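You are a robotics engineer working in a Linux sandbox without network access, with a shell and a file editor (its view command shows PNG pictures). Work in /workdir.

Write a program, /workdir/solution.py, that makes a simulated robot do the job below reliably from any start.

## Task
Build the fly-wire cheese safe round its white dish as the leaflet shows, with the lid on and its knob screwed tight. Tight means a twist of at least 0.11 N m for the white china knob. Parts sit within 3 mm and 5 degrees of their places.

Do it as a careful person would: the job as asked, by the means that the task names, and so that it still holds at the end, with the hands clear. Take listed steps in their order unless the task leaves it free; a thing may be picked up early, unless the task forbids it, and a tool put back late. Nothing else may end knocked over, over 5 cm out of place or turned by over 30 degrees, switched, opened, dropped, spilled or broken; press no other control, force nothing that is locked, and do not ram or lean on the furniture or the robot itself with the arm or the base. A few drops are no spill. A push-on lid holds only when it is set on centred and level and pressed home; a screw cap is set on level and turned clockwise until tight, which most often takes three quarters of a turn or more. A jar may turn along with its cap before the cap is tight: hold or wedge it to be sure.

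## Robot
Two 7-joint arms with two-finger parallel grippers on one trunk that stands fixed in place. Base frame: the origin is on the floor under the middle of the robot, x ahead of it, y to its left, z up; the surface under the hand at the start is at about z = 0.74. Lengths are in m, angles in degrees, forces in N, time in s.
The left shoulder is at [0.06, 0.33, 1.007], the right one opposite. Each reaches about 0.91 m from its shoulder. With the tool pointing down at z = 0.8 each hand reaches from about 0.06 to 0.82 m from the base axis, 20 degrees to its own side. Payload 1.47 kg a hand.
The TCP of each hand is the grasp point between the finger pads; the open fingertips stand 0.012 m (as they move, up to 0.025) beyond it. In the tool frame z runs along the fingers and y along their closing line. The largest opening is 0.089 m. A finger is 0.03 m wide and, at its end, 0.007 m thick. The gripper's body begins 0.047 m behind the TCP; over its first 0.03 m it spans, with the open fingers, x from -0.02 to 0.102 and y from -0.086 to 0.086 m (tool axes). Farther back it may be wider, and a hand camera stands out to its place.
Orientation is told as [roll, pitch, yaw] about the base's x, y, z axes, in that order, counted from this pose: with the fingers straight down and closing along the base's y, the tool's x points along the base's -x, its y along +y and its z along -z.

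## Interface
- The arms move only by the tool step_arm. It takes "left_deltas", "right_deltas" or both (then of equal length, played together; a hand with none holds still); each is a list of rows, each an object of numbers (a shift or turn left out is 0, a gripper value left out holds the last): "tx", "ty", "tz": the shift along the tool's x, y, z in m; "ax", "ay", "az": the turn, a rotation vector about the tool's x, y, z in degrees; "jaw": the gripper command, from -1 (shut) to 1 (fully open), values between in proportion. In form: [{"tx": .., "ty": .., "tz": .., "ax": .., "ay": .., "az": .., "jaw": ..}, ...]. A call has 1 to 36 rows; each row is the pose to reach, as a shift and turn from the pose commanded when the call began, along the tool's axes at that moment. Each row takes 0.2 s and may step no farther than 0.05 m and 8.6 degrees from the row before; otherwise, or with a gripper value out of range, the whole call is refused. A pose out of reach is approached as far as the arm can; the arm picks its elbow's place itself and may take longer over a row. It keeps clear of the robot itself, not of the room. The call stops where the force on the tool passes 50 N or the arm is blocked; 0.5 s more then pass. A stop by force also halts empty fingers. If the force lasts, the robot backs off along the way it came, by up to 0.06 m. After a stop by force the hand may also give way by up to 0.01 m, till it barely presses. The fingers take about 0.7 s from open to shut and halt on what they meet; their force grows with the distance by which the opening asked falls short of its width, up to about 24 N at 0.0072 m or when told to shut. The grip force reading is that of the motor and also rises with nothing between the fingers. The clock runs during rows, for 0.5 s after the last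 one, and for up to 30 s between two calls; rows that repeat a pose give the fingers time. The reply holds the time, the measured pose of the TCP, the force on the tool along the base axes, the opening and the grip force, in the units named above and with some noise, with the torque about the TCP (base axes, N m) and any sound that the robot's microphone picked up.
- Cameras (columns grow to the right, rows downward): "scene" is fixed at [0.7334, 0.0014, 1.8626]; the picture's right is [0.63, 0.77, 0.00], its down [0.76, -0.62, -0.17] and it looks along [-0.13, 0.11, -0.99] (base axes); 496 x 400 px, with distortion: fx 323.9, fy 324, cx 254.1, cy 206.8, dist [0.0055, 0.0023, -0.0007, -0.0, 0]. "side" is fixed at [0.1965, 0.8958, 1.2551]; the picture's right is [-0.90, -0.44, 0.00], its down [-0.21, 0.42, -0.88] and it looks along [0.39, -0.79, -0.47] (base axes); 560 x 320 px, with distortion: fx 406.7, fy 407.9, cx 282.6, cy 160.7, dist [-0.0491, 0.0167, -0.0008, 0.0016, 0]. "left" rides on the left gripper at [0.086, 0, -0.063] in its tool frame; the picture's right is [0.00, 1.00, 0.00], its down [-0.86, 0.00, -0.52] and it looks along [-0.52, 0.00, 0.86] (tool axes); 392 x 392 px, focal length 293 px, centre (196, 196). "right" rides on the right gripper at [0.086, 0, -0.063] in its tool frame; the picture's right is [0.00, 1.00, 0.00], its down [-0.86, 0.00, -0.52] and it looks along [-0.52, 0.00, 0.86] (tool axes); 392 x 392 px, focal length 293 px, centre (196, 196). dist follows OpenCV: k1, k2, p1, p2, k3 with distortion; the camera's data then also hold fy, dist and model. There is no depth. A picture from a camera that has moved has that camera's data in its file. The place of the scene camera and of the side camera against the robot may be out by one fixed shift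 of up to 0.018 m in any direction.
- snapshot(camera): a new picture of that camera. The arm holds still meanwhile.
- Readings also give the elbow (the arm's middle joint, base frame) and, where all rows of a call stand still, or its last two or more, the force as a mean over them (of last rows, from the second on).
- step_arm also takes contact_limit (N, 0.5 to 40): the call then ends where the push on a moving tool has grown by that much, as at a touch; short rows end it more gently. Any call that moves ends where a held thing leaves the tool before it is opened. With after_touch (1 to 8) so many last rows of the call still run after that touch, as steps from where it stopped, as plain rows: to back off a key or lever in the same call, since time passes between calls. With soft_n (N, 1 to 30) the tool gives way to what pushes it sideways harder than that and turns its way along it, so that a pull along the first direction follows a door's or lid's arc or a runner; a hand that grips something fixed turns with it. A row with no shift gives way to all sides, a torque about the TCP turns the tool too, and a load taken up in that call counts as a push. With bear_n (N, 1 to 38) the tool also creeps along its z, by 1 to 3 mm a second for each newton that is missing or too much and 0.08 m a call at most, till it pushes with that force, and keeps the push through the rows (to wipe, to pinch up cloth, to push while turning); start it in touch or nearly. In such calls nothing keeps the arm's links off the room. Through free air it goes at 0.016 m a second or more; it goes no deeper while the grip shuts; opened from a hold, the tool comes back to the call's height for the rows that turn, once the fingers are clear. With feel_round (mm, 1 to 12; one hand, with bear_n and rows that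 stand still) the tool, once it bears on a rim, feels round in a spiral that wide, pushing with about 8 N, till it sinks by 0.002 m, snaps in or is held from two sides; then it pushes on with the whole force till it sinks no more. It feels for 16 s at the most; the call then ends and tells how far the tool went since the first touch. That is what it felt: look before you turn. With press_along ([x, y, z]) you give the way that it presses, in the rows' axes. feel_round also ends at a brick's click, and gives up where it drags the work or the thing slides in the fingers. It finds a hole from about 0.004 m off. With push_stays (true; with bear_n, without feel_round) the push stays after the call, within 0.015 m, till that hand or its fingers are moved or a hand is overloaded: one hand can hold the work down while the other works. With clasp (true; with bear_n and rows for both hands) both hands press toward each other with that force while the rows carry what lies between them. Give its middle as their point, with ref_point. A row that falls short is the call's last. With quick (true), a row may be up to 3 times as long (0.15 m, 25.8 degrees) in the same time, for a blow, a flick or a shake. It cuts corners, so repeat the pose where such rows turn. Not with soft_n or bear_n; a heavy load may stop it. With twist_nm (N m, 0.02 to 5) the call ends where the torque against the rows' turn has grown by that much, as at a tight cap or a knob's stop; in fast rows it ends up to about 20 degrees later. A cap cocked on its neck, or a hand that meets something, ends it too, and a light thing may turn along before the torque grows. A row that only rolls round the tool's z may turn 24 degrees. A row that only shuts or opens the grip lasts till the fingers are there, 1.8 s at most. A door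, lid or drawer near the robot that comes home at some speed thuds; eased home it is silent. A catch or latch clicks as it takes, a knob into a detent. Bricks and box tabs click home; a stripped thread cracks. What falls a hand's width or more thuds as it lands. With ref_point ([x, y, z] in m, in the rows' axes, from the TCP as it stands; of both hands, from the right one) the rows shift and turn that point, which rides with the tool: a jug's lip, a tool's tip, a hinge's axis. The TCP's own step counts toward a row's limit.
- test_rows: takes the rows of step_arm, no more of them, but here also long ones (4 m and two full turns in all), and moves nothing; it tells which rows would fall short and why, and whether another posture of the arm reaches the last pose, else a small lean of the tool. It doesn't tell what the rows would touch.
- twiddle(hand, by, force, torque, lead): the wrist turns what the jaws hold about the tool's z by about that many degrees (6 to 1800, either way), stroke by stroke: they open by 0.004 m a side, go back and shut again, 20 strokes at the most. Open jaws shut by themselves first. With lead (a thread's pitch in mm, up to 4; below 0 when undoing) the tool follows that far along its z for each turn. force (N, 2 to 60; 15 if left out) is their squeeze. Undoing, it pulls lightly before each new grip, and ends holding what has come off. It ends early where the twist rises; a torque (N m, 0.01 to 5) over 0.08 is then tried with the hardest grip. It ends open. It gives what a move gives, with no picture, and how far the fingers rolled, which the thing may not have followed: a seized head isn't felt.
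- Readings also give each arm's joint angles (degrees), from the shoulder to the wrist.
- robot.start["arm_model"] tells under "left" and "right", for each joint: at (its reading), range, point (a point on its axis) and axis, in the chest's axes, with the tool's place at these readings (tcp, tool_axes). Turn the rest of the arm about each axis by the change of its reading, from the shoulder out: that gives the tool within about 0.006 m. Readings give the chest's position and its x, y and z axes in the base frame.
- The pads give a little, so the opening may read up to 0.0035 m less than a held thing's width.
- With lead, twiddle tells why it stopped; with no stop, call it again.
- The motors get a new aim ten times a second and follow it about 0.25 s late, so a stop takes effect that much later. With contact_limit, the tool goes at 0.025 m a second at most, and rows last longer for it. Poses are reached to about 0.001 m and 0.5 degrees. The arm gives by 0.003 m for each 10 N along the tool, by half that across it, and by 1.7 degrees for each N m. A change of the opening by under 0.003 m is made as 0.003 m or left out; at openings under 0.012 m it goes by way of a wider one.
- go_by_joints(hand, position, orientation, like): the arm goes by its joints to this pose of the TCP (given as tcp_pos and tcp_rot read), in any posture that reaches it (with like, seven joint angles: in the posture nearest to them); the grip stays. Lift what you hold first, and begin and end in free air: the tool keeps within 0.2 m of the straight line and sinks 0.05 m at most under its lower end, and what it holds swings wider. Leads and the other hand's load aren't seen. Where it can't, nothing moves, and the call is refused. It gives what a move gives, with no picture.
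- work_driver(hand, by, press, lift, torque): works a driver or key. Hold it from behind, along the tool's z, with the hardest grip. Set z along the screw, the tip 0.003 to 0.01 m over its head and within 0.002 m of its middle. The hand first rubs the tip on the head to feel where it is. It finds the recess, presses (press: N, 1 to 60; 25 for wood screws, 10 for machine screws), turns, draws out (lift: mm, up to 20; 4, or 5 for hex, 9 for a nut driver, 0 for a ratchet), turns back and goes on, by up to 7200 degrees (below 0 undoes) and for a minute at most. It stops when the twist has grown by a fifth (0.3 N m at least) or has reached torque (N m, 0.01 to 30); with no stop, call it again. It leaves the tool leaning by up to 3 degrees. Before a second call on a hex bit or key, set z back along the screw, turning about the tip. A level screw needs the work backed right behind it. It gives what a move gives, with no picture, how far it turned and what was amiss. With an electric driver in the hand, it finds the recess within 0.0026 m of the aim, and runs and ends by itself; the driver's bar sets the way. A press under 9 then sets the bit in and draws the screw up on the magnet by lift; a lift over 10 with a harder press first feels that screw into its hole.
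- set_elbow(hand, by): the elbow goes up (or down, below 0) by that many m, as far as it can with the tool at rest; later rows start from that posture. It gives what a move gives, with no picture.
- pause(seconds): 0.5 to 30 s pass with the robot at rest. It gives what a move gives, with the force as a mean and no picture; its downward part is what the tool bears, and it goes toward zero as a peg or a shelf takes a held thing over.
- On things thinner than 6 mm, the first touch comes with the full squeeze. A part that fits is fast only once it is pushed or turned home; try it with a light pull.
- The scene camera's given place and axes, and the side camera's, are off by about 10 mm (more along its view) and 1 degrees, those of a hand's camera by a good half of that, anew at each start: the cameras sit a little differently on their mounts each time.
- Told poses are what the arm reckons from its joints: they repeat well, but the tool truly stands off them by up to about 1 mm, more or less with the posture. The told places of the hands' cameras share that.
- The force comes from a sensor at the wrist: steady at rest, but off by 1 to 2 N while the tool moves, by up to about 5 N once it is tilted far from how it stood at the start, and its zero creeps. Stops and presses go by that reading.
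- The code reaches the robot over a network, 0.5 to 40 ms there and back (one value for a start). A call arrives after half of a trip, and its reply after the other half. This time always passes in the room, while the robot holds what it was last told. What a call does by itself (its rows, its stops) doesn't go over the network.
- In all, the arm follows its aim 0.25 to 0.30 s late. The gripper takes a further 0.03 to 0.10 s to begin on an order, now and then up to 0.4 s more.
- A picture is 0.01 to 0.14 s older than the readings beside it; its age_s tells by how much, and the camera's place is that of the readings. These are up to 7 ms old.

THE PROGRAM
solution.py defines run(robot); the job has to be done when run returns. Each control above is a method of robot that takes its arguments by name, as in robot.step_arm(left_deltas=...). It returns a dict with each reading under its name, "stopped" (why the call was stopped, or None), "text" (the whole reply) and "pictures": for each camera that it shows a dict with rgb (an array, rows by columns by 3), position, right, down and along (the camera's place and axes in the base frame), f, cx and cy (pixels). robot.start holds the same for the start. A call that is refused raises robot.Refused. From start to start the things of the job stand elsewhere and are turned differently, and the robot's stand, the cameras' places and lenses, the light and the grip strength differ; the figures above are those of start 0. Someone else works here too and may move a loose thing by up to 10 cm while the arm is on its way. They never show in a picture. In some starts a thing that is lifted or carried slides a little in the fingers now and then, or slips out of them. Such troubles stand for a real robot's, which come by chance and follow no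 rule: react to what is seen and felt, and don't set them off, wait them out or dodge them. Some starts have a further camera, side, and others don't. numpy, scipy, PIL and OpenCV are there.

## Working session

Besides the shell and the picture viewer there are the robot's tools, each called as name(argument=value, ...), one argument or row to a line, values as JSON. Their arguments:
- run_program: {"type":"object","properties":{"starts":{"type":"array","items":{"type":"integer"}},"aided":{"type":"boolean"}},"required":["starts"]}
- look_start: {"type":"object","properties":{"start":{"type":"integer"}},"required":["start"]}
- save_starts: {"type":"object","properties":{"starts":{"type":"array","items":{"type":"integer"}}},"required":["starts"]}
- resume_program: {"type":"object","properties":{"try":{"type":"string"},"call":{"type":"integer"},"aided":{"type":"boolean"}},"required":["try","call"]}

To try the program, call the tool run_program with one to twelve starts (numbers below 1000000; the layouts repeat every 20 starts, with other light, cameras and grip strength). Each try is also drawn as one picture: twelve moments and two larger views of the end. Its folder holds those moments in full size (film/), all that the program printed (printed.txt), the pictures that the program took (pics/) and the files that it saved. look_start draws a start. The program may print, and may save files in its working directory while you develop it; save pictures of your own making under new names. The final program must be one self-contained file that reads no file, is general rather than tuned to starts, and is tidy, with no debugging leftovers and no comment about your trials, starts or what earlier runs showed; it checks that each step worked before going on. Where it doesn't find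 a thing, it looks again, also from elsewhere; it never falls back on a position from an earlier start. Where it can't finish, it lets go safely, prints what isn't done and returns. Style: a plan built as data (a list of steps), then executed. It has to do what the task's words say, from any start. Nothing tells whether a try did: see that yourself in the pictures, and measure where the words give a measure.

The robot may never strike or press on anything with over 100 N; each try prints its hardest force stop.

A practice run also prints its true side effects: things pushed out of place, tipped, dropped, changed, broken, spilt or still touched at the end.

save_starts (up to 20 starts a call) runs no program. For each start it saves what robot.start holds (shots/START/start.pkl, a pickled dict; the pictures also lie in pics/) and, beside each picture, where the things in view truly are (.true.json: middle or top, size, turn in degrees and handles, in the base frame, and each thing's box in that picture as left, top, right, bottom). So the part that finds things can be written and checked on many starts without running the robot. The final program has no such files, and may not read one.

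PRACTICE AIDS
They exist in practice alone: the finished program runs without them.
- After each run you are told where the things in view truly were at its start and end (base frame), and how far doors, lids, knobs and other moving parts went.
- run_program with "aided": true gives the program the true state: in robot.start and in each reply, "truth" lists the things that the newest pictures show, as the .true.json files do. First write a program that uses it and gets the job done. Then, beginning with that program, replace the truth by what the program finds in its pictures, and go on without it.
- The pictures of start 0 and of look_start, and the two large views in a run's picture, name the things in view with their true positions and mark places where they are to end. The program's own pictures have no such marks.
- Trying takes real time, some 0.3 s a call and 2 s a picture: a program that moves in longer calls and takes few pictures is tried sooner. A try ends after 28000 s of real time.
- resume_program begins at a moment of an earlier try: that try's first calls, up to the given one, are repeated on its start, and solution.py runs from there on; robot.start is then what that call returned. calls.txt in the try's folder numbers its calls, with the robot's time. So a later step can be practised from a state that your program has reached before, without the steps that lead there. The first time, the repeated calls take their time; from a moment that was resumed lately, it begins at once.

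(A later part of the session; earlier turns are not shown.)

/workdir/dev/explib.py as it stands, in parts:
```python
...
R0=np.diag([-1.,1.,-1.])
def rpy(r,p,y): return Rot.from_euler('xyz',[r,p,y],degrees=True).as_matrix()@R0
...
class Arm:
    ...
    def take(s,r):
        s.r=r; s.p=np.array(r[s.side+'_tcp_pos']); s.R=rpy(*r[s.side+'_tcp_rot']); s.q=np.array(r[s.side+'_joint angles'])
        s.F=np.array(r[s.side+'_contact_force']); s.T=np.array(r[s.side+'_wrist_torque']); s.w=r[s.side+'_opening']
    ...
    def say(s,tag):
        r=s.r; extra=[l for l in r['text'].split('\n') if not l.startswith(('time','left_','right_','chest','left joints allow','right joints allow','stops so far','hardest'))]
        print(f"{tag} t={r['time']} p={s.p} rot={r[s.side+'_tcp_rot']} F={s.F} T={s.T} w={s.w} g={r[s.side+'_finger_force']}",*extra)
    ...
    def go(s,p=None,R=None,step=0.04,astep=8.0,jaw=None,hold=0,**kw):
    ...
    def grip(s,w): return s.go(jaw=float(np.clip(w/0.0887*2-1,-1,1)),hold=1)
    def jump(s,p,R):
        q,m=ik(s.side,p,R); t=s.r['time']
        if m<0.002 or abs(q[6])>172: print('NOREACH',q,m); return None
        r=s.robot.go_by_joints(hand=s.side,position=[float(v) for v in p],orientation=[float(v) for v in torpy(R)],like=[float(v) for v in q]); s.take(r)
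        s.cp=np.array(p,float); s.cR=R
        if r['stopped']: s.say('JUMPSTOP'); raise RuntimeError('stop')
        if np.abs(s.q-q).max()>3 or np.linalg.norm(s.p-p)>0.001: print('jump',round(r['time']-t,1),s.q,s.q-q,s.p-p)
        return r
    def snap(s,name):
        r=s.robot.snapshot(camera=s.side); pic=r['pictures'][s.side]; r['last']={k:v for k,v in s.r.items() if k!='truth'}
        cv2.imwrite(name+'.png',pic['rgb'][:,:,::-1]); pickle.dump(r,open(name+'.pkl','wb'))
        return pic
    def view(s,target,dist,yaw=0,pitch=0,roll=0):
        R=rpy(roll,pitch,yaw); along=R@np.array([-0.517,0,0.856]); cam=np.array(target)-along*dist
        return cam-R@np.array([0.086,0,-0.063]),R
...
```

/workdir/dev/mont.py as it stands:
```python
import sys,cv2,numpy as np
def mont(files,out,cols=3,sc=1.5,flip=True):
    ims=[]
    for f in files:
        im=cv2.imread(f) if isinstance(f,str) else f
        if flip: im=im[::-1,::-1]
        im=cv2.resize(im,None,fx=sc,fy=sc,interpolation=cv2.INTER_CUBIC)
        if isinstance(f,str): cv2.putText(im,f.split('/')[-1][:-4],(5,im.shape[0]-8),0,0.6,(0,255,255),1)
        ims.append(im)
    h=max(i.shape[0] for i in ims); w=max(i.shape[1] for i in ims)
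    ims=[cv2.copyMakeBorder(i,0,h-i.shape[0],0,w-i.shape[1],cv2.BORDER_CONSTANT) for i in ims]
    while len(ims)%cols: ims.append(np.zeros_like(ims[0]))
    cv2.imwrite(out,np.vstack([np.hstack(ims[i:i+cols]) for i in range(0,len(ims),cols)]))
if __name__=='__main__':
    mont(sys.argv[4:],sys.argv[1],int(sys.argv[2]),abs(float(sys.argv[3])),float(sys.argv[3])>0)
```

View /workdir/pics/a.png

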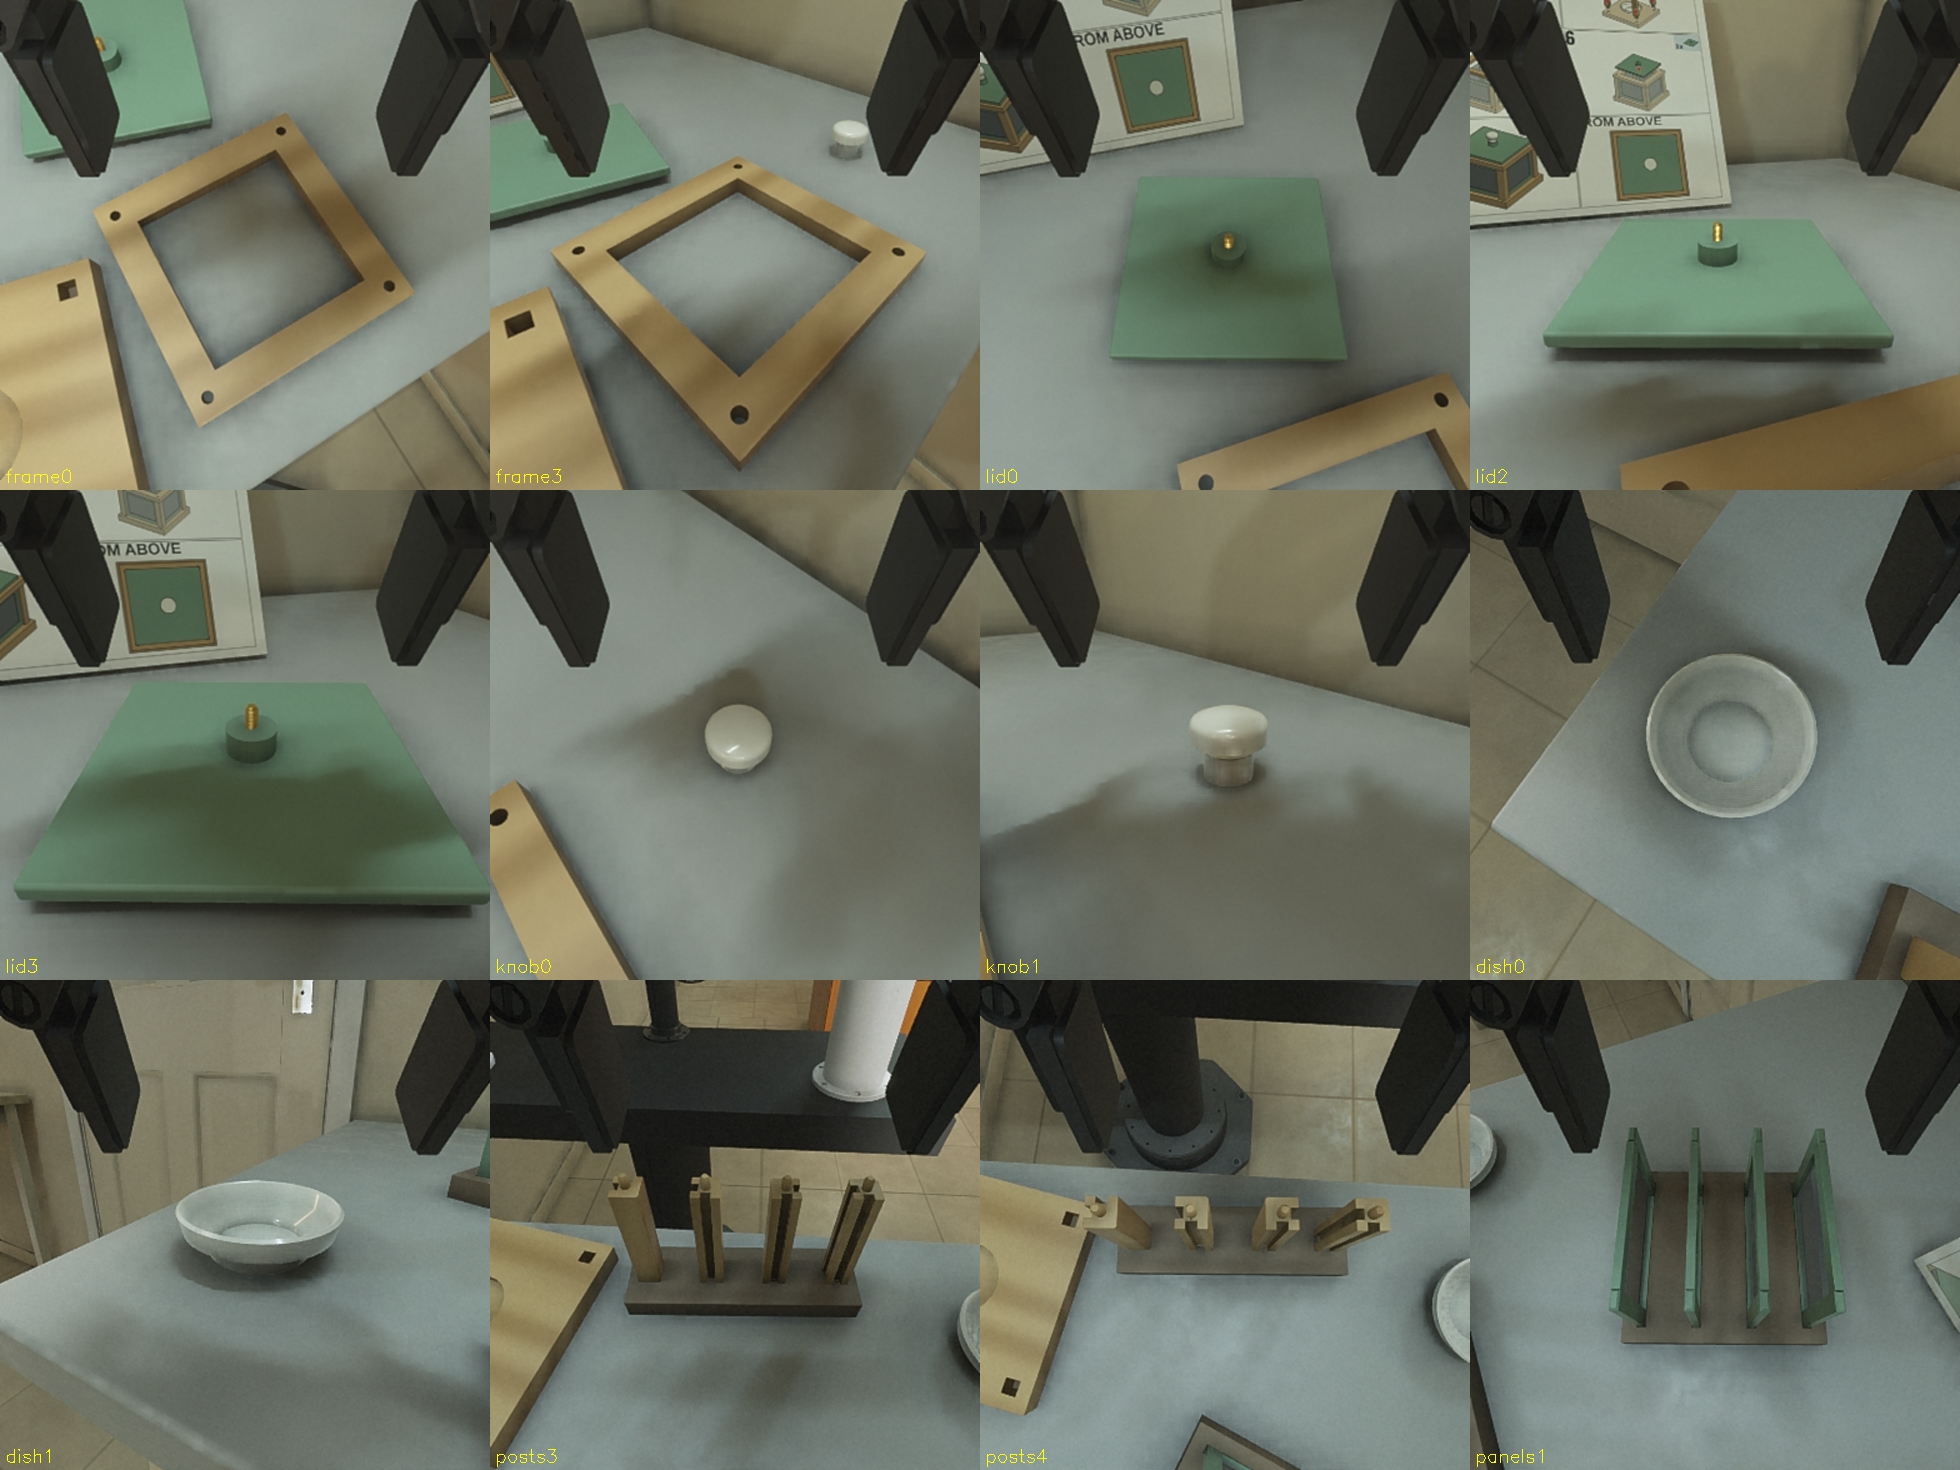

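```bash
cd /workdir; cat > dev/meas.py <<'E'
import numpy as np, cv2, pickle
from scipy.spatial.transform import Rotation as Rot
from scipy.optimize import least_squares
from scipy.ndimage import map_coordinates
np.set_printoptions(precision=4,suppress=True,linewidth=160)
class V:
    def __init__(s,f):
        r=pickle.load(open(f,'rb')); s.side=list(r['pictures'])[0]; p=r['pictures'][s.side]; s.r=r; s.name=f
        s.rgb=p['rgb']; s.R0=Rot.from_matrix(np.array([p['right'],p['down'],p['along']]).T).as_matrix(); s.p0=np.array(p['position']); s.f=p['f']; s.c=np.array([p['cx'],p['cy']])-0.5
        y=cv2.cvtColor(s.rgb.astype(np.float32),cv2.COLOR_RGB2YCrCb); y[...,1:]*=2; s.img=cv2.GaussianBlur(y,(0,0),0.6); s.cal(np.zeros(6))
    def cal(s,m): s.R=s.R0@Rot.from_rotvec(m[3:]).as_matrix(); s.p=s.p0+s.R0@m[:3]; return s
    def proj(s,P):
        q=(P-s.p)@s.R; return q[...,:2]/q[...,2:]*s.f+s.c
    def ray(s,uv):
        uv=np.array(uv,float); d=np.append((uv-s.c)/s.f,1); return s.R@d
    def onz(s,uv,z):
        d=s.ray(uv); return s.p+d*(z-s.p[2])/d[2]
    def search(s,uv,n,k):
        o=np.arange(-k-1.5,k+1.51,0.5); t=np.stack([-n[:,1],n[:,0]],1)
        pr=0
        for a in(-1,0,1):
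            X=(uv[:,None]+n[:,None]*o[None,:,None]+a*t[:,None]).astype(np.float32)
            pr=pr+cv2.remap(s.img,X[...,0],X[...,1],cv2.INTER_CUBIC,borderMode=cv2.BORDER_REPLICATE)/3
        g=np.linalg.norm(pr[:,2:]-pr[:,:-2],axis=2); o=o[1:-1]
        pk=(g[:,1:-1]>=g[:,2:])&(g[:,1:-1]>g[:,:-2]); sc=np.where(pk,np.sqrt(g[:,1:-1])*np.exp(-0.5*(o[1:-1]/(0.7*k+.3))**2),0)
        i=sc.argmax(1)+1; r=np.arange(len(uv)); a,b,c=g[r,i-1],g[r,i],g[r,i+1]
        return o[i]+0.25*(a-c)/np.minimum(a-2*b+c,-1e-6), np.where(sc.max(1)>0,b,0)
def seg(a,b,n,m=0.12):
    a,b=np.array(a,float),np.array(b,float); t=np.linspace(m,1-m,n)[:,None]
    return np.hstack([a+(b-a)*t,np.tile((b-a)/np.linalg.norm(b-a),(n,1))])
def rect(x,y,hx,hy,z,n,m=0.12):
    c=[(x+hx,y+hy,z),(x-hx,y+hy,z),(x-hx,y-hy,z),(x+hx,y-hy,z)]
    return np.vstack([seg(c[i],c[(i+1)%4],n,m) for i in range(4)])
def circ(x,y,r,z,n,a0=0,a1=2*np.pi):
    a=np.linspace(a0,a1,n,endpoint=False); c,s=np.cos(a),np.sin(a)
    return np.stack([x+r*c,y+r*s,z+0*a,-s,c,0*a],1)
def place(E,x,y,z,yaw):
    R=Rot.from_euler('z',yaw,degrees=True).as_matrix(); return np.hstack([E[:,:3]@R.T+[x,y,z],E[:,3:]@R.T])
def fit(views,model,x0,ks=(10,8,5,3,2,1.5,1.5),scale=None,draw=None):
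    x=np.array(x0,float)
    for k in ks:
        obs=[]
        for i,v in enumerate(views):
            E=model(x,i); uv=v.proj(E[:,:3]); t=v.proj(E[:,:3]+1e-4*E[:,3:])-uv; t/=np.linalg.norm(t,axis=1)[:,None]; n=np.stack([t[:,1],-t[:,0]],1)
            d,g=v.search(uv,n,k); ok=(g>3)&(uv>3).all(1)&(uv<388).all(1)
            obs.append((uv+n*d[:,None],n,ok))
        def res(x):
            out=[]
            for i,v in enumerate(views):
                E=model(x,i); o,n,ok=obs[i]; out.append(((v.proj(E[:,:3])-o)*n).sum(1)[ok])
            return np.concatenate(out)
        s=least_squares(res,x,loss='cauchy',f_scale=max(0.25,k*0.15),x_scale='jac',max_nfev=15); x=s.x
    r=res(x); print('n',len(r),'med',np.median(np.abs(r)).round(3),'inl',(np.abs(r)<0.6).mean().round(2))
    if draw:
        from mont import mont
        ims=[]
        for i,v in enumerate(views):
            S=4; im=cv2.resize(v.rgb[:,:,::-1],None,fx=S,fy=S,interpolation=cv2.INTER_CUBIC); uv=v.proj(model(x,i)[:,:3])
            for p in uv: cv2.circle(im,tuple(np.round((p+.5)*S-.5).astype(int)),1,(0,0,255),-1)
            lo=np.clip((uv.min(0)-8)*S,0,392*S).astype(int); hi=np.clip((uv.max(0)+8)*S,0,392*S).astype(int)
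            im=im[lo[1]:hi[1],lo[0]:hi[0]]; f=min(1,600/max(im.shape)); ims.append(cv2.resize(im,None,fx=f,fy=f,interpolation=cv2.INTER_AREA))
        mont(ims,draw,3,1)
    return x
E
cat > dev/m1.py <<'E'
from meas import *
D='/workdir/runs/004_start3/'
def base(d,hs,hp,rr):
    return np.vstack([rect(0,0,d,d,0,30,0.04),circ(0,0,rr,0,30)]+[rect(a*hp,b*hp,hs,hs,0,4,0.2) for a in(-1,1) for b in(-1,1)])
cal={}
for name,n in(('base',7),('lbase',6)):
    vs=[V(D+f'{name}{i}.pkl') for i in range(n)]
    def model(x,i):
        vs[i].cal(x[:6]); return place(base(*x[10:14]),*x[6:10])
    x0=np.r_[np.zeros(6),0.499,-0.056,0.762,-102,0.09,0.006,0.07,0.028]
    def m0(x,i): return model(np.r_[x,x0[10:]],i)
    x=fit(vs,m0,x0[:10],ks=(16,12,8,5))
    x=fit(vs,model,np.r_[x,x0[10:]],ks=(4,3,2,1.5,1.5))
    print(name,x[:3]*1000,np.degrees(x[3:6]),x[6:9]*1000,x[9],x[10:]*1000); cal[vs[0].side]=x[:6]
    for i in range(n):
        y=fit([vs[i]],lambda y,j:place(base(*x[10:14]),*y),x[6:10],ks=(2,1.5)); print('   ',(y-x[6:10])*[1000,1000,1000,1])
pickle.dump(cal,open('cal3.pkl','wb'))
E
cd dev; time python3 m1.py
```

```text
n 1497 med 0.376 inl 0.56
n 1497 med 0.137 inl 0.99
base [  1.5224   0.3205 -15.2223] [-0.5498 -0.0686  0.1286] [499.3993 -56.2366 760.0189] -102.06655473407021 [90.8511  6.2516 72.8086 30.8234]
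n 214 med 0.077 inl 0.99
    [-0.1934  0.1196  0.1975 -0.0181]
n 214 med 0.063 inl 1.0
    [ 0.1479 -0.2389  0.1443 -0.0069]
n 214 med 0.063 inl 1.0
    [ 0.0314 -0.0292  0.0079 -0.0102]
n 214 med 0.08 inl 1.0
    [0.1684 0.2209 0.0356 0.0316]
n 214 med 0.098 inl 0.99
    [-0.0097  0.1308 -0.1597  0.0336]
n 214 med 0.075 inl 1.0
    [-0.1959 -0.0168 -0.0831  0.0053]
n 213 med 0.104 inl 0.99
    [-0.1036 -0.0364  0.0611 -0.0291]
n 1284 med 0.329 inl 0.56
n 1284 med 0.092 inl 0.99
lbase [ 11.2639   1.5673 -69.4512] [ 0.3168 -0.3663  1.2863] [499.4109 -54.7298 759.4688] -103.44462673595183 [104.1639   7.2418  83.5137  35.3973]
n 214 med 0.073 inl 0.98
    [-0.0738  0.0578  0.2261 -0.029 ]
n 214 med 0.077 inl 1.0
    [ 0.0756 -0.0619 -0.1178  0.0048]
n 214 med 0.078 inl 1.0
    [-0.0984  0.1534 -0.2356 -0.0108]
n 214 med 0.083 inl 0.99
    [ 0.1079 -0.1164 -0.035   0.0034]
n 214 med 0.068 inl 1.0
    [-0.0885  0.0019  0.0654  0.0192]
n 214 med 0.07 inl 1.0
    [-0.0025  0.0652  0.0727  0.002 ]
real	0m5.186s
user	0m9.338s
sys	0m0.172s
```

```bash
cd /workdir/dev; cat > m1.py <<'E'
from meas import *
D='/workdir/runs/004_start3/'
def base(d,hs,hp,rr):
    return np.vstack([rect(0,0,d,d,0,30,0.04),circ(0,0,rr,0,30)]+[rect(a*hp,b*hp,hs,hs,0,4,0.2) for a in(-1,1) for b in(-1,1)])
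def frame(d,i,hp,hr):
    return np.vstack([rect(0,0,d,d,0,30,0.04),rect(0,0,i,i,0,20,0.06)]+[circ(a*hp,b*hp,hr,0,10) for a in(-1,1) for b in(-1,1)])
vs=[V(D+f'base{i}.pkl') for i in range(7)]+[V(D+f'lbase{i}.pkl') for i in range(6)]+[V(D+f'frame{i}.pkl') for i in range(4)]
def model(x,i):
    v=vs[i]; v.cal(x[:6] if v.side=='right' else x[6:12])
    if 'frame' in v.name: return place(frame(*x[23:27]),*x[19:23])
    return place(base(0.09,*x[16:19]),*x[12:16])
x0=np.r_[np.zeros(12),0.499,-0.056,0.762,-102,0.00625,0.072,0.0305,0.52,-0.262,0.754,-90,0.085,0.06,0.072,0.004]
x=fit(vs,model,x0,ks=(16,12,8,5,3,2,1.5,1.5))
print(x[:3]*1000,np.degrees(x[3:6]),x[6:9]*1000,np.degrees(x[9:12]),x[12:15]*1000,x[15],x[16:19]*1000,x[19:22]*1000,x[22],x[23:]*1000,sep='\n')
pickle.dump({'right':x[:6],'left':x[6:12]},open('cal3.pkl','wb'))
for i in range(13):
    y=fit([vs[i]],lambda y,j:place(base(0.09,*x[16:19]),*y),x[12:16],ks=(2,1.5)); print('   ',(y-x[12:16])*[1000,1000,1000,1])
E
time python3 m1.py | grep -v '^n '
```

```text
[  1.3203   0.1199 -12.9302]
[-0.6094 -0.0175  0.02  ]
[  7.4997   1.6588 -27.1228]
[ 0.3671  0.1138 -0.1292]
[499.2793 -56.0908 760.3663]
-101.9505245676415
[ 6.2199 72.13   30.4846]
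[ 519.968  -262.1466  752.2263]
-90.2458529307665
[85.2743 60.0755 72.2227  3.7911]
    [-0.0884  0.031   0.2052 -0.0141]
    [ 0.3322 -0.3777  0.1292 -0.0111]
    [ 0.1883 -0.2152  0.0156 -0.0133]
    [0.2539 0.0099 0.0226 0.0305]
    [ 0.0504 -0.0196 -0.1628  0.0342]
    [-0.1157 -0.1098 -0.0779  0.0062]
    [ 0.0174 -0.0912 -0.0712 -0.0252]
    [ 0.1544  1.5639  0.2134 -0.0205]
    [ 0.2472  1.4801 -0.1404 -0.0044]
    [-0.0228  1.5393 -0.1918 -0.0239]
    [ 0.2358  1.2401  0.0527 -0.0088]
    [0.1952 1.2261 0.1523 0.0093]
    [ 0.1975  1.4766  0.0955 -0.0066]
real	0m13.430s
user	0m18.898s
sys	0m0.127s
```

```bash
cd /workdir/dev; cat > m2.py <<'E'
from meas import *
D='/workdir/runs/004_start3/'
def base(d,hs,hp,rr):
    return np.vstack([rect(0,0,d,d,0,30,0.04),circ(0,0,rr,0,30)]+[rect(a*hp,b*hp,hs,hs,0,4,0.2) for a in(-1,1) for b in(-1,1)])
def frame(d,i,hp,hr):
    return np.vstack([rect(0,0,d,d,0,30,0.04),rect(0,0,i,i,0,20,0.06)]+[circ(a*hp,b*hp,hr,0,10) for a in(-1,1) for b in(-1,1)])
cal=pickle.load(open('cal3.pkl','rb'))
for vs in ([V(D+f'base{i}.pkl') for i in range(7)]+[V(D+f'frame{i}.pkl') for i in range(4)],[V(D+f'lbase{i}.pkl') for i in range(6)]):
  for freef in (0,1):
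    def model(x,i):
        v=vs[i]; v.cal(x[:6]); v.f=293.3+x[6]*freef
        if 'frame' in v.name: return place(frame(0.085,*x[19:22]),*x[15:19])
        return place(base(x[14],0.0062,0.072,x[13]),*x[7:11])
    x0=np.r_[cal[vs[0].side],0,0.4993,-0.056,0.7604,-102,0.00625,0.072,0.0305,0.09,0.52,-0.262,0.7522,-90.2,0.06,0.072,0.004]
    x=fit(vs,model,x0,ks=(4,3,2,1.5,1.5))
    print(x[:3]*1000,np.degrees(x[3:6]),x[6],x[7:10]*1000,x[10],x[13:15]*1000,x[15:18]*1000,x[18],x[19:]*1000)
E
time python3 m2.py
```

```text
n 2457 med 0.115 inl 0.99
[  1.448    0.1179 -12.097 ] [-0.5964 -0.046   0.0662] -53982192.83858888 [499.4104 -56.225  760.1222] -101.9979636264567 [30.4674 89.7909] [ 519.9801 -262.1339  752.1466] -90.30088454436621 [59.8957 72.0127  3.7838]
n 2457 med 0.112 inl 0.99
[  1.4444   0.058  -12.6162] [-0.6041 -0.0449  0.0685] 0.7113875168747095 [499.4127 -56.2244 760.0239] -101.99994500995817 [30.462  89.7837] [ 519.9778 -262.1322  752.0685] -90.29967425545898 [59.8904 72.0075  3.7841]
n 1284 med 0.102 inl 0.99
[  8.4619   1.3733 -26.3385] [ 0.3155 -0.107   0.439 ] -288034.244228038 [499.4569 -54.6771 760.2427] -102.55694554535764 [30.5129 89.7914] [ 520.  -262.   752.2] -90.2 [60. 72.  4.]
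n 1284 med 0.097 inl 0.99
[  8.5151   1.1117 -27.9089] [ 0.2549 -0.1172  0.4653] 1.7065987468808663 [499.4566 -54.6752 760.2559] -102.58301116862484 [30.5146 89.7918] [ 520.  -262.   752.2] -90.2 [60. 72.  4.]
real	0m8.650s
user	0m14.961s
sys	0m0.097s
```

```bash
cd /workdir/dev; cat > m3.py <<'E'
from meas import *
D='/workdir/runs/004_start3/'
cal={'right':np.r_[0.001448,0.000118,-0.0121,np.radians([-0.5964,-0.046,0.0662])],'left':np.r_[0.00846,0.00137,-0.02634,np.radians([0.3155,0.114,-0.129])]}
def load(n): v=V(D+n+'.pkl'); return v.cal(cal[v.side])
def sil(v,x,y,r,z0,z1,n=4):
    d=v.p[:2]-[x,y]; L=np.linalg.norm(d); a=np.arctan2(d[1],d[0]); b=np.arccos(r/L)
    return np.vstack([seg((x+r*np.cos(t),y+r*np.sin(t),z0),(x+r*np.cos(t),y+r*np.sin(t),z1),n,0.2) for t in(a-b,a+b)])
def near(v,x,y,r,z,n,w=1.3,far=0):
    d=v.p[:2]-[x,y]; a=np.arctan2(d[1],d[0])+far*np.pi; return circ(x,y,r,z,n,a-w,a+w)
vs=[load(f'lid{i}') for i in range(5)]
def model(x,i):
    v=vs[i]; X,Y,Z,yaw,h,rb,hb,rs=x
    return np.vstack([place(rect(0,0,h,h,0,30,0.05),X,Y,Z,yaw),near(v,X,Y,rb,Z+hb,10),near(v,X,Y,rb,Z,10),sil(v,X,Y,rb,Z,Z+hb),sil(v,X,Y,rs,Z+hb+0.002,Z+hb+0.009)])
x=fit(vs,model,[0.723,-0.242,0.7535,163,0.075,0.011,0.012,0.0025],ks=(4,3,2,1.5),draw='../pics/a.png'); print(x*1000)
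from mont import mont
def crop(n,P,w,S):
    v=load(n); u=v.proj(np.array(P)).round().astype(int); im=v.rgb[max(0,u[1]-w):u[1]+w,max(0,u[0]-w):u[0]+w,::-1]; return cv2.resize(im,None,fx=S,fy=S,interpolation=cv2.INTER_CUBIC)
mont([crop('knob1',[0.553,-0.441,0.755],50,6),crop('lid3',[0.723,-0.242,0.765],50,6),crop('dish1',[0.502,0.393,0.755],75,4)],'../pics/b.png',3,1)
E
python3 m3.py
```

```text
n 773 med 0.291 inl 0.8
[   722.9303   -242.6673    753.3514 162426.4226     74.7292     11.7732     12.5999      2.8053]
```

View /workdir/pics/a.png

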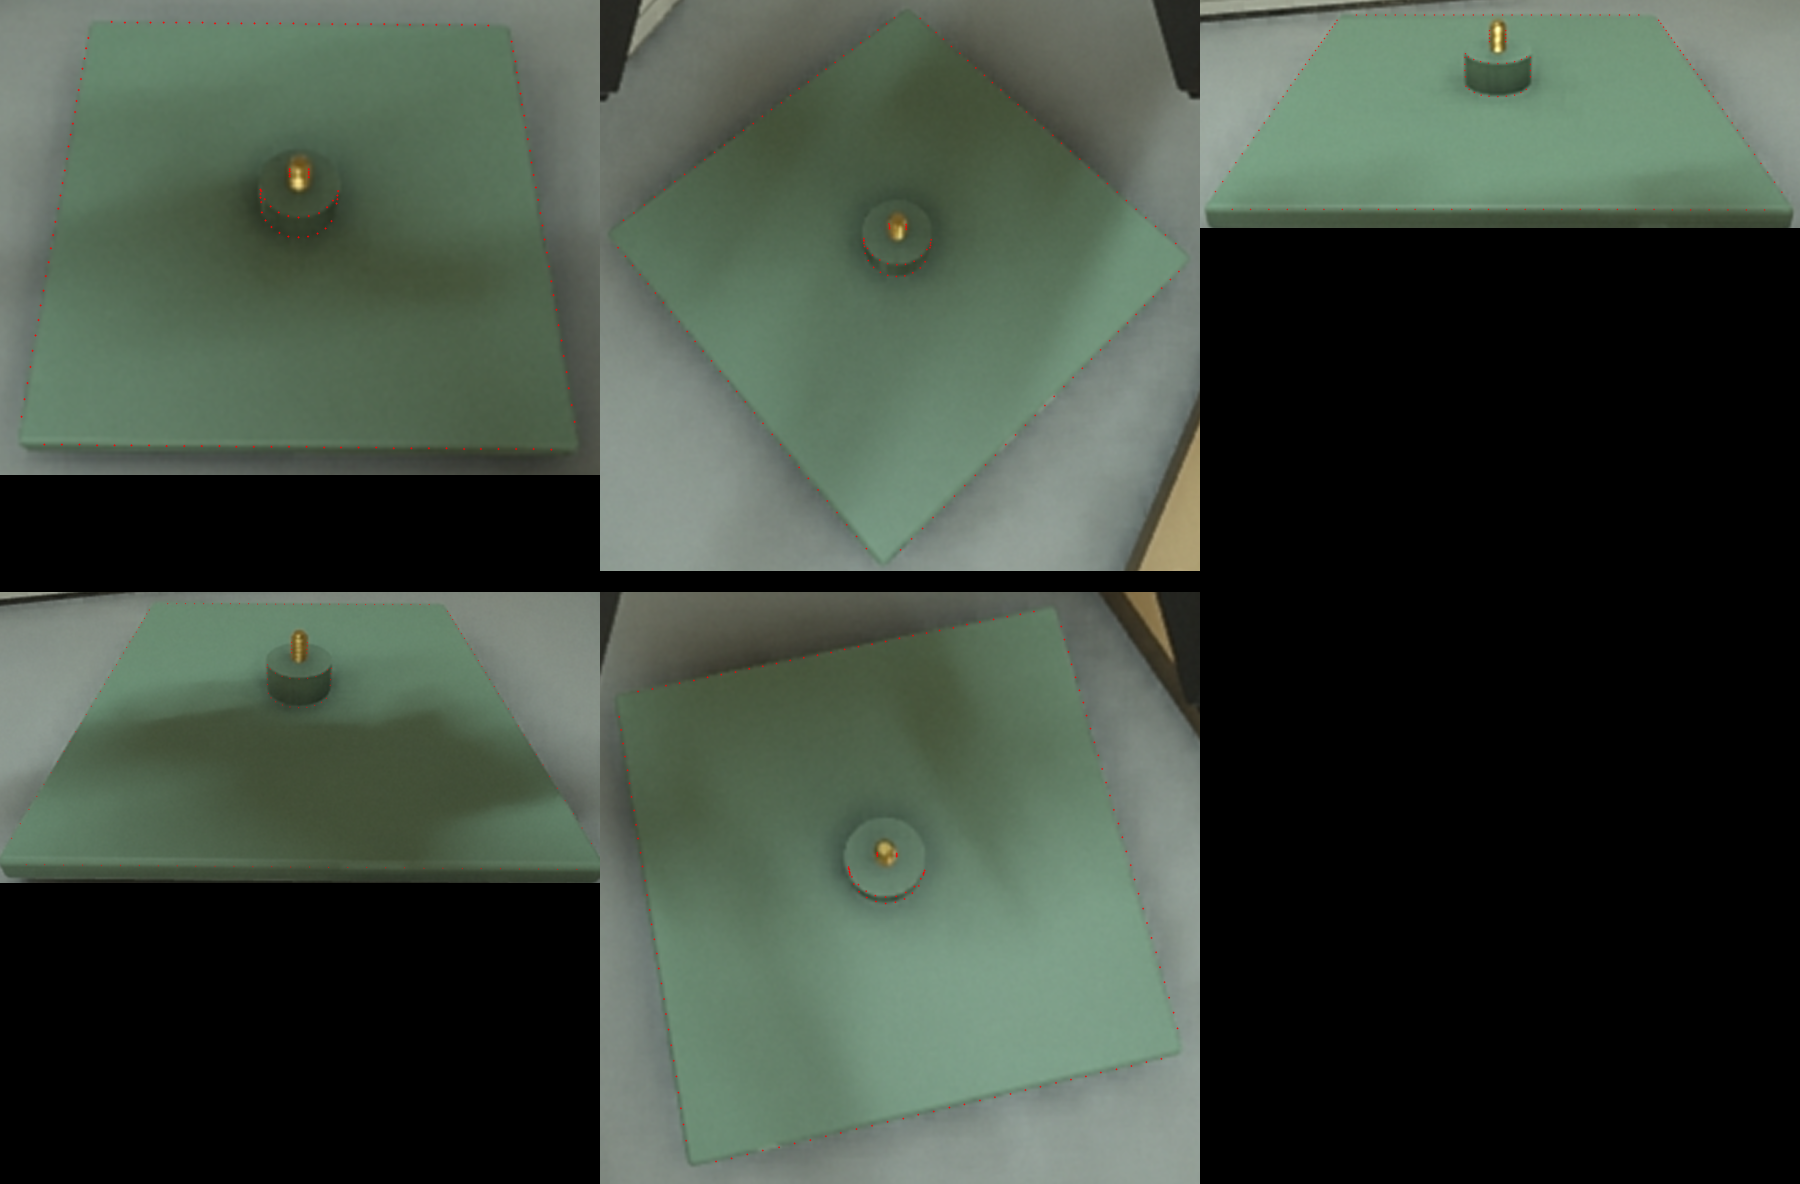

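View /workdir/pics/b.png

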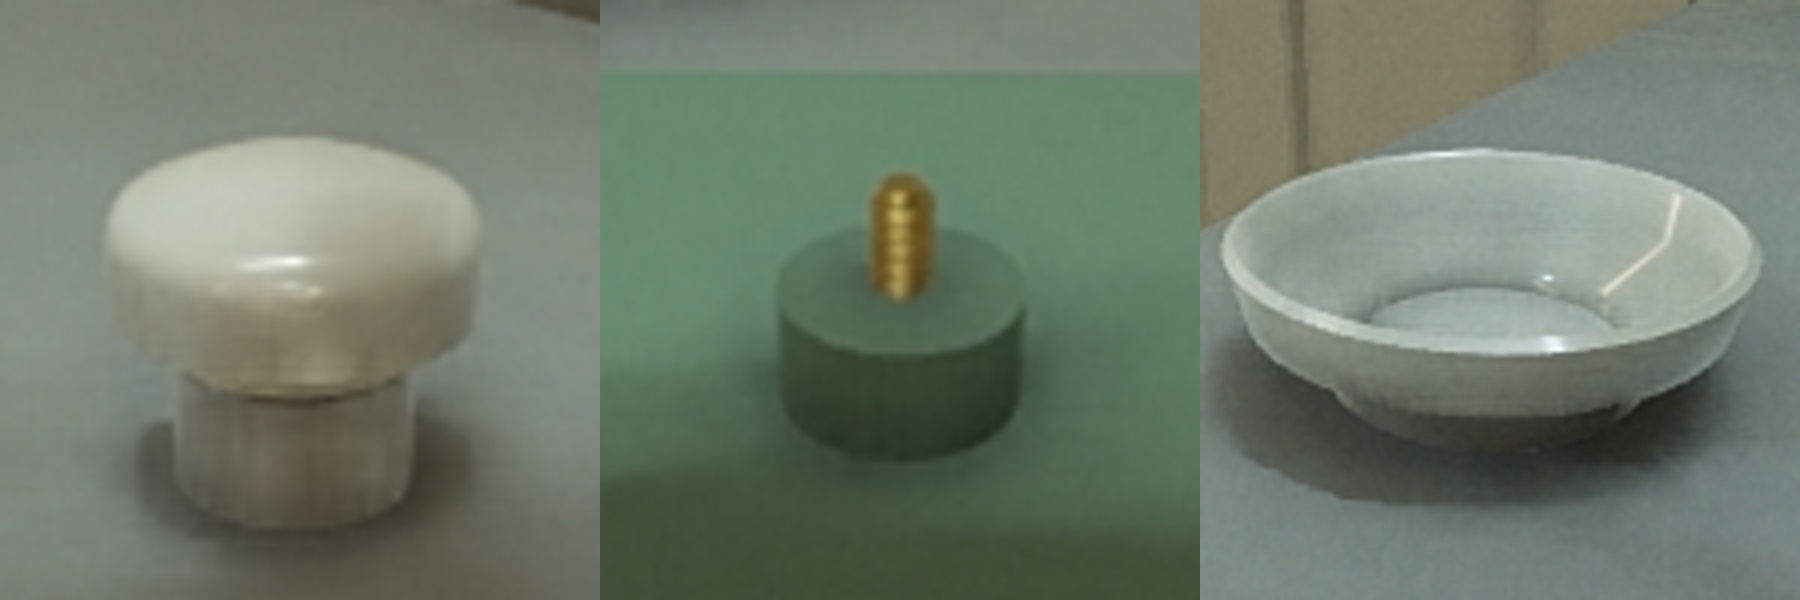

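```bash
cd /workdir; cat dev/explib.py > solution.py; cat >> solution.py <<'E'
def run(robot):
    L=Arm(robot,'left'); R=Arm(robot,'right')
    def J(A,p,M): A.take(A.r); A.jump(p,M)
    R.jump([0.35,-0.3,1.0],rpy(0,0,-90))
    L.jump([0.68,0.40,0.85],rpy(0,0,90))
    for w in (0.0887,0.06,0.04,0.025,0.012,0.0):
        L.go([0.68,0.40,0.78]); L.grip(w)
        L.go([0.68,0.40,0.74],step=0.002,contact_limit=3); r=robot.pause(seconds=0.5); L.take(r); L.say(f'touch {w}')
    L.go([0.68,0.40,0.95]); L.grip(0.04)
    def show(A,B,name,c,yaws,d=0.17):
        sg=1 if B.side=='right' else -1
        P,M=B.view(c,d,yaw=sg*60,pitch=-52); B.grip(0.0887)
        P2,_=B.view(c,d+0.08,yaw=sg*60,pitch=-52)
        B.jump(P2,M); B.go(P)
        for i,y in enumerate(yaws):
            A.go(R=rpy(0,0,y)); B.snap(f'{name}_{i}'); A.snap(f'{name}_own{i}')
        B.go(P2); B.jump([0.35,-0.33*sg,1.0],rpy(0,0,-90*sg))
    # post
    p=np.array([0.4545,0.1472,0]); M=rpy(0,0,183)
    L.jump(p+[0,0,0.93],M); L.go(p+[0,0,0.865],step=0.02); L.snap('pg0'); L.grip(0); L.say('post grip'); L.snap('pg1')
    L.go(p+[0,0,0.89],step=0.004); L.say('post up'); L.go(p+[0,0,1.05]); L.go([0.5,0.08,1.05])
    show(L,R,'post',[0.5,0.08,0.985],[183,138,93,48,228])
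    L.go(R=M); L.go(p+[0,0,1.05]); L.go(p+[0,0,0.885]); L.go(p+[0,0,0.864],step=0.002,contact_limit=6); L.say('post back'); L.grip(0.04); L.go(p+[0,0,0.95])
    # panel
    p=np.array([0.6492,0.2235,0]); M=rpy(0,0,66); L.grip(0.025)
    L.jump(p+[0,0,0.93],M); L.go(p+[0,0,0.858],step=0.02); L.snap('ng0'); L.grip(0); L.say('panel grip'); L.snap('ng1')
    L.go(p+[0,0,0.885],step=0.004); L.say('panel up'); L.go(p+[0,0,1.05]); L.go([0.5,0.08,1.05])
    show(L,R,'panel',[0.5,0.08,0.975],[60,105,150],d=0.2)
    L.go(R=M); L.go(p+[0,0,1.05]); L.go(p+[0,0,0.878]); L.go(p+[0,0,0.857],step=0.002,contact_limit=6); L.say('panel back'); L.grip(0.025); L.go(p+[0,0,0.95])
    # dish
    p=np.array([0.5022+0.0,0.3942+0.044,0]); M=rpy(0,0,180); L.grip(0.03)
    L.jump(p+[0,0,0.9],M); L.go(p+[0,0,0.782],step=0.02); L.snap('dg0'); L.grip(0); L.say('dish grip'); L.snap('dg1')
    L.go(p+[0,0,0.81],step=0.004); L.say('dish up'); L.go(p+[0,0,1.0]); L.go([0.5,0.12,1.0])
    show(L,R,'dish',[0.5,0.08,0.985],[180,150],d=0.19)
    L.go(R=M); L.go(p+[0,0,1.0]); L.go(p+[0,0,0.80]); L.go(p+[0,0,0.78],step=0.002,contact_limit=4); L.say('dish back'); L.grip(0.03); L.go(p+[0,0,0.95])
    L.jump([0.35,0.33,1.0],rpy(0,0,90))
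    # lid
    p=np.array([0.7229,-0.2427,0]); M=rpy(0,0,-107.5); R.grip(0.04)
    R.jump(p+[0,0,0.88],M); R.go(p+[0,0,0.7795],step=0.02); R.snap('lg0'); R.grip(0); R.say('lid grip'); R.snap('lg1')
    R.go(p+[0,0,0.81],step=0.004); R.say('lid up'); R.go(p+[0,0,0.9]); R.go([0.55,-0.08,1.03])
    show(R,L,'lid',[0.55,-0.08,0.985],[-150,-105],d=0.24)
    R.go(R=M); R.go(p+[0,0,0.9]); R.go(p+[0,0,0.80]); R.go(p+[0,0,0.775],step=0.002,contact_limit=4); R.say('lid back'); R.grip(0.05); R.go(p+[0,0,0.9])
    # knob
    p=np.array([0.553,-0.441,0]); M=rpy(0,0,-90)
    R.jump(p+[0,0,0.88],M); R.go(p+[0,0,0.775],step=0.02); R.snap('kg0'); R.grip(0); R.say('knob grip'); R.snap('kg1')
    R.go(p+[0,0,0.9]); R.go([0.55,-0.08,1.03]); R.go(R=rpy(0,0,-150))
    P,M2=L.view([0.55,-0.08,1.0],0.14,yaw=-60,pitch=-52); L.jump(P+[0,0.05,0],M2); L.go(P); L.snap('knob_0')
    R.go(R=rpy(0,45,-150)@np.eye(3)); L.snap('knob_1')
E
```

```text
(no output)
```

run_program(
  starts=[3],
  aided=true,
)

```text
start 3: the program ran to its end; ended at 224 s after 157 calls; force stops 0; side effects: cs knob is still touched; picture: runs/005_start3/film.png
truly, at the start (base frame, m): oak safe base middle [0.499, -0.056, 0.751], turned -102.0 degrees; grooved corner post middle [0.449, 0.254, 0.811], turned -87.0 degrees; fly-wire panel middle [0.649, 0.222, 0.798], turned -114.0 degrees; grooved corner post middle [0.451, 0.2, 0.811], turned 3.0 degrees; fly-wire panel middle [0.691, 0.203, 0.798], turned -114.0 degrees; grooved corner post middle [0.454, 0.146, 0.811], turned -87.0 degrees; fly-wire panel middle [0.733, 0.185, 0.798], turned -114.0 degrees; grooved corner post middle [0.457, 0.092, 0.811], turned -177.0 degrees; fly-wire panel middle [0.775, 0.166, 0.798], turned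 -114.0 degrees; white cheese dish middle [0.502, 0.393, 0.754], turned -31.0 degrees; square top frame middle [0.52, -0.262, 0.747], turned -90.0 degrees; green safe lid middle [0.723, -0.242, 0.759], turned 163.0 degrees; white china knob middle [0.553, -0.441, 0.754], turned -10.0 degrees; post rack middle [0.453, 0.173, 0.751], turned -87.0 degrees; panel rack middle [0.712, 0.194, 0.75], turned -114.0 degrees
truly, at the end (base frame, m): oak safe base middle [0.499, -0.056, 0.751], turned -102.0 degrees; grooved corner post middle [0.448, 0.254, 0.811], turned -87.0 degrees; fly-wire panel middle [0.649, 0.222, 0.798], turned -114.0 degrees; grooved corner post middle [0.451, 0.2, 0.811], turned 3.0 degrees; fly-wire panel middle [0.691, 0.203, 0.798], turned -114.0 degrees; grooved corner post middle [0.453, 0.147, 0.811], turned -87.0 degrees; fly-wire panel middle [0.733, 0.185, 0.798], turned -114.0 degrees; grooved corner post middle [0.457, 0.092, 0.811], turned -177.0 degrees; fly-wire panel middle [0.775, 0.166, 0.798], turned -114.0 degrees; white cheese dish middle [0.501, 0.404, 0.754], turned -31.0 degrees; square top frame middle [0.52, -0.262, 0.747], turned -90.0 degrees; green safe lid middle [0.723, -0.243, 0.759], turned 163.0 degrees; white china knob middle [0.565, -0.072, 1.022], turned -67.0 degrees; post rack middle [0.453, 0.173, 0.751], turned -87.0 degrees; panel rack middle [0.712, 0.194, 0.75], turned -114.0 degrees
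truly, parts that move: living room light switch slides from 0 (shut) to 3 (open) mm: -0 at the start, -0 to -0 on the way, -0 at the end
 66.0] F=[-0.1  0.3  1.6] T=[-0.05  0.01 -0.02] w=0.006 g=25.6
jump 2.4 [ -9.1   1.8  -4.8 126.7   0.4  51.4 -14. ] [ 4.6493 -0.1126 -4.8     0.3795  0.4    -0.3668 -0.2507] [-0.0007  0.0003 -0.0005]
dish grip t=132.9 p=[0.5024 0.4384 0.7844] rot=[0.7, 0.3, 179.9] F=[-0.1  0.5  4.6] T=[-0.32  0.07 -0.04] w=0.0092 g=26.9
dish up t=135.1 p=[0.5024 0.4382 0.8101] rot=[0.1, 0.2, 180.0] F=[ 0.   0.  -1.2] T=[ 0.04 -0.01 -0.01] w=0.0072 g=27.2
STOP/short t=161.4 p=[0.5024 0.438  0.7971] rot=[0.3, -0.1, 179.8] F=[ 0.3  0.  -0.9] T=[ 0.04  0.05 -0.01] w=0.0072 g=26.9 stopped in row 4 (left hand): the force on the tool changed by as much as was asked; the commanded pose now lies on the row's line, as far along as the tool got
dish back t=161.4 p=[0.5024 0.438  0.7971] rot=[0.3, -0.1, 179.8] F=[ 0.3  0.  -0.9] T=[ 0.04  0.05 -0.01] w=0.0072 g=26.9 stopped in row 4 (left hand): the force on the tool changed by as much as was asked; the commanded pose now lies on the row's line, as far along as the tool got
jump 2.3 [  6.1  45.5   2.3  65.1  -1.7  69.5 -64.2] [-1.4023  0.291   2.3    -0.4897 -1.7     0.2987  0.7977] [ 0.001  -0.0002  0.0005]
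lid grip t=172.6 p=[ 0.7233 -0.2423  0.7809] rot=[0.0, 0.1, -107.5] F=[-0.5  0.4  2.3] T=[-0.04 -0.05  0.03] w=0.024 g=27.1
lid up t=174.7 p=[ 0.7225 -0.2426  0.8099] rot=[-0.1, 0.1, -107.5] F=[-0.5  0.2 -1.5] T=[-0.04 -0.06  0.01] w=0.024 g=27.0
jump 4.4 [  1.4 -37.2  -0.9 144.2  -0.7  73.2 -89. ] [ 1.4     0.2086 -0.9     0.0194 -0.7    -0.0279  1.    ] [-0.0001 -0.001  -0.0007]
STOP/short t=202.4 p=[ 0.7236 -0.243   0.7809] rot=[-0.1, 0.1, -107.4] F=[-0.3  0.3 -0.5] T=[-0.03 -0.13  0.  ] w=0.024 g=26.5 stopped in row 13 (right hand): the force on the tool changed by as much as was asked; the commanded pose now lies on the row's line, as far along as the tool got
lid back t=202.4 p=[ 0.7236 -0.243   0.7809] rot=[-0.1, 0.1, -107.4] F=[-0.3  0.3 -0.5] T=[-0.03 -0.13  0.  ] w=0.024 g=26.5 stopped in row 13 (right hand): the force on the tool changed by as much as was asked; the commanded pose now lies on the row's line, as far along as the tool got
knob grip t=209.9 p=[ 0.5525 -0.4409  0.7749] rot=[0.1, -0.1, -90.1] F=[-0.1  0.3  0.1] T=[-0.05 -0.01  0.02] w=0.0316 g=26.9
jump 24.9 [ 26.1  -4.5   6.  125.9  67.5  24.1  96.8] [-6.0423  0.0309  6.     -0.1735  1.0173  0.4233 -0.5909] [-0.0003 -0.0014  0.0007]
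STOP/short t=223.9 p=[ 0.5528 -0.0808  1.0363] rot=[-0.5, 44.8, -151.2] F=[6.2 3.7 7. ] T=[-0.08  0.73 -0.29] w=0.0316 g=26.7
```

```bash
cd /workdir/runs/005_start3; grep -v STOP printed.txt | head -18 | cut -c1-130; python3 ../../dev/mont.py /workdir/pics/a.png 4 1.25 post_0.png post_1.png post_2.png post_own0.png panel_0.png panel_1.png panel_2.png panel_own0.png dish_0.png lid_0.png lid_own0.png knob_0.png
```

```text
touch 0.0887 t=11.4 p=[0.6801 0.4003 0.7523] rot=[0.0, -0.1, 90.0] F=[-0.3 -0.1  0.8] T=[0.01 0.01 0.01] w=0.0888 g=0.4
touch 0.06 t=17.6 p=[0.68   0.3993 0.7613] rot=[-0.1, -0.1, 90.0] F=[-0.2 -0.2  0.8] T=[ 0.02  0.02 -0.01] w=0.06 g=0.6
touch 0.04 t=23.3 p=[0.68   0.4004 0.7642] rot=[-0.1, -0.1, 90.0] F=[-0.2  0.   0.4] T=[0.   0.01 0.  ] w=0.04 g=0.1
touch 0.025 t=28.9 p=[0.6803 0.3995 0.7653] rot=[-0.2, -0.1, 90.0] F=[-0.2 -0.2  0.6] T=[0.03 0.   0.  ] w=0.0248 g=0.2
touch 0.012 t=34.2 p=[0.6801 0.4005 0.7653] rot=[-0.2, -0.1, 90.0] F=[-0.3 -0.1  0.6] T=[ 0.01 -0.02 -0.01] w=0.012 g=0.1
touch 0.0 t=39.6 p=[0.6798 0.3996 0.7644] rot=[-0.1, -0.1, 90.0] F=[-0.1 -0.2  0.2] T=[ 0.03 -0.01  0.  ] w=0.0 g=21.9
jump 3.1 [ 17.8  -4.2   7.  128.    0.3  56.2  27.5] [-7.0617 -0.0263  7.      0.0413  0.3    -0.015  -0.3617] [0.0001 0.0001 0.00
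post grip t=49.6 p=[0.4546 0.1469 0.865 ] rot=[-0.2, 0.0, -177.2] F=[ 0.1 -0.2  0. ] T=[-0.01  0.01  0.  ] w=0.02 g=25.7
post up t=51.6 p=[0.4543 0.1469 0.8899] rot=[-0.2, 0.1, -177.2] F=[ 0.  -0.1 -0.3] T=[0.02 0.01 0.  ] w=0.02 g=26.5
post back t=84.4 p=[0.454  0.1472 0.8649] rot=[0.1, -0.1, -176.7] F=[ 0.5 -0.1  0.5] T=[0.01 0.   0.  ] w=0.02 g=27.1 stopped in r
panel grip t=93.7 p=[0.6494 0.2232 0.8578] rot=[0.0, 0.1, 66.0] F=[0.2 0.2 0.2] T=[-0.04  0.03 -0.01] w=0.006 g=25.8
panel up t=95.7 p=[0.6487 0.2234 0.8851] rot=[0.0, 0.1, 66.0] F=[ 0.2  0.  -0.1] T=[-0.01  0.03  0.  ] w=0.006 g=26.3
panel back t=124.2 p=[0.6493 0.2235 0.8577] rot=[0.1, 0.1, 66.0] F=[-0.1  0.3  1.6] T=[-0.05  0.01 -0.02] w=0.006 g=25.6
jump 2.4 [ -9.1   1.8  -4.8 126.7   0.4  51.4 -14. ] [ 4.6493 -0.1126 -4.8     0.3795  0.4    -0.3668 -0.2507] [-0.0007  0.0003 -0
dish grip t=132.9 p=[0.5024 0.4384 0.7844] rot=[0.7, 0.3, 179.9] F=[-0.1  0.5  4.6] T=[-0.32  0.07 -0.04] w=0.0092 g=26.9
dish up t=135.1 p=[0.5024 0.4382 0.8101] rot=[0.1, 0.2, 180.0] F=[ 0.   0.  -1.2] T=[ 0.04 -0.01 -0.01] w=0.0072 g=27.2
dish back t=161.4 p=[0.5024 0.438  0.7971] rot=[0.3, -0.1, 179.8] F=[ 0.3  0.  -0.9] T=[ 0.04  0.05 -0.01] w=0.0072 g=26.9 stopped
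jump 2.3 [  6.1  45.5   2.3  65.1  -1.7  69.5 -64.2] [-1.4023  0.291   2.3    -0.4897 -1.7     0.2987  0.7977] [ 0.001  -0.0002  0
```

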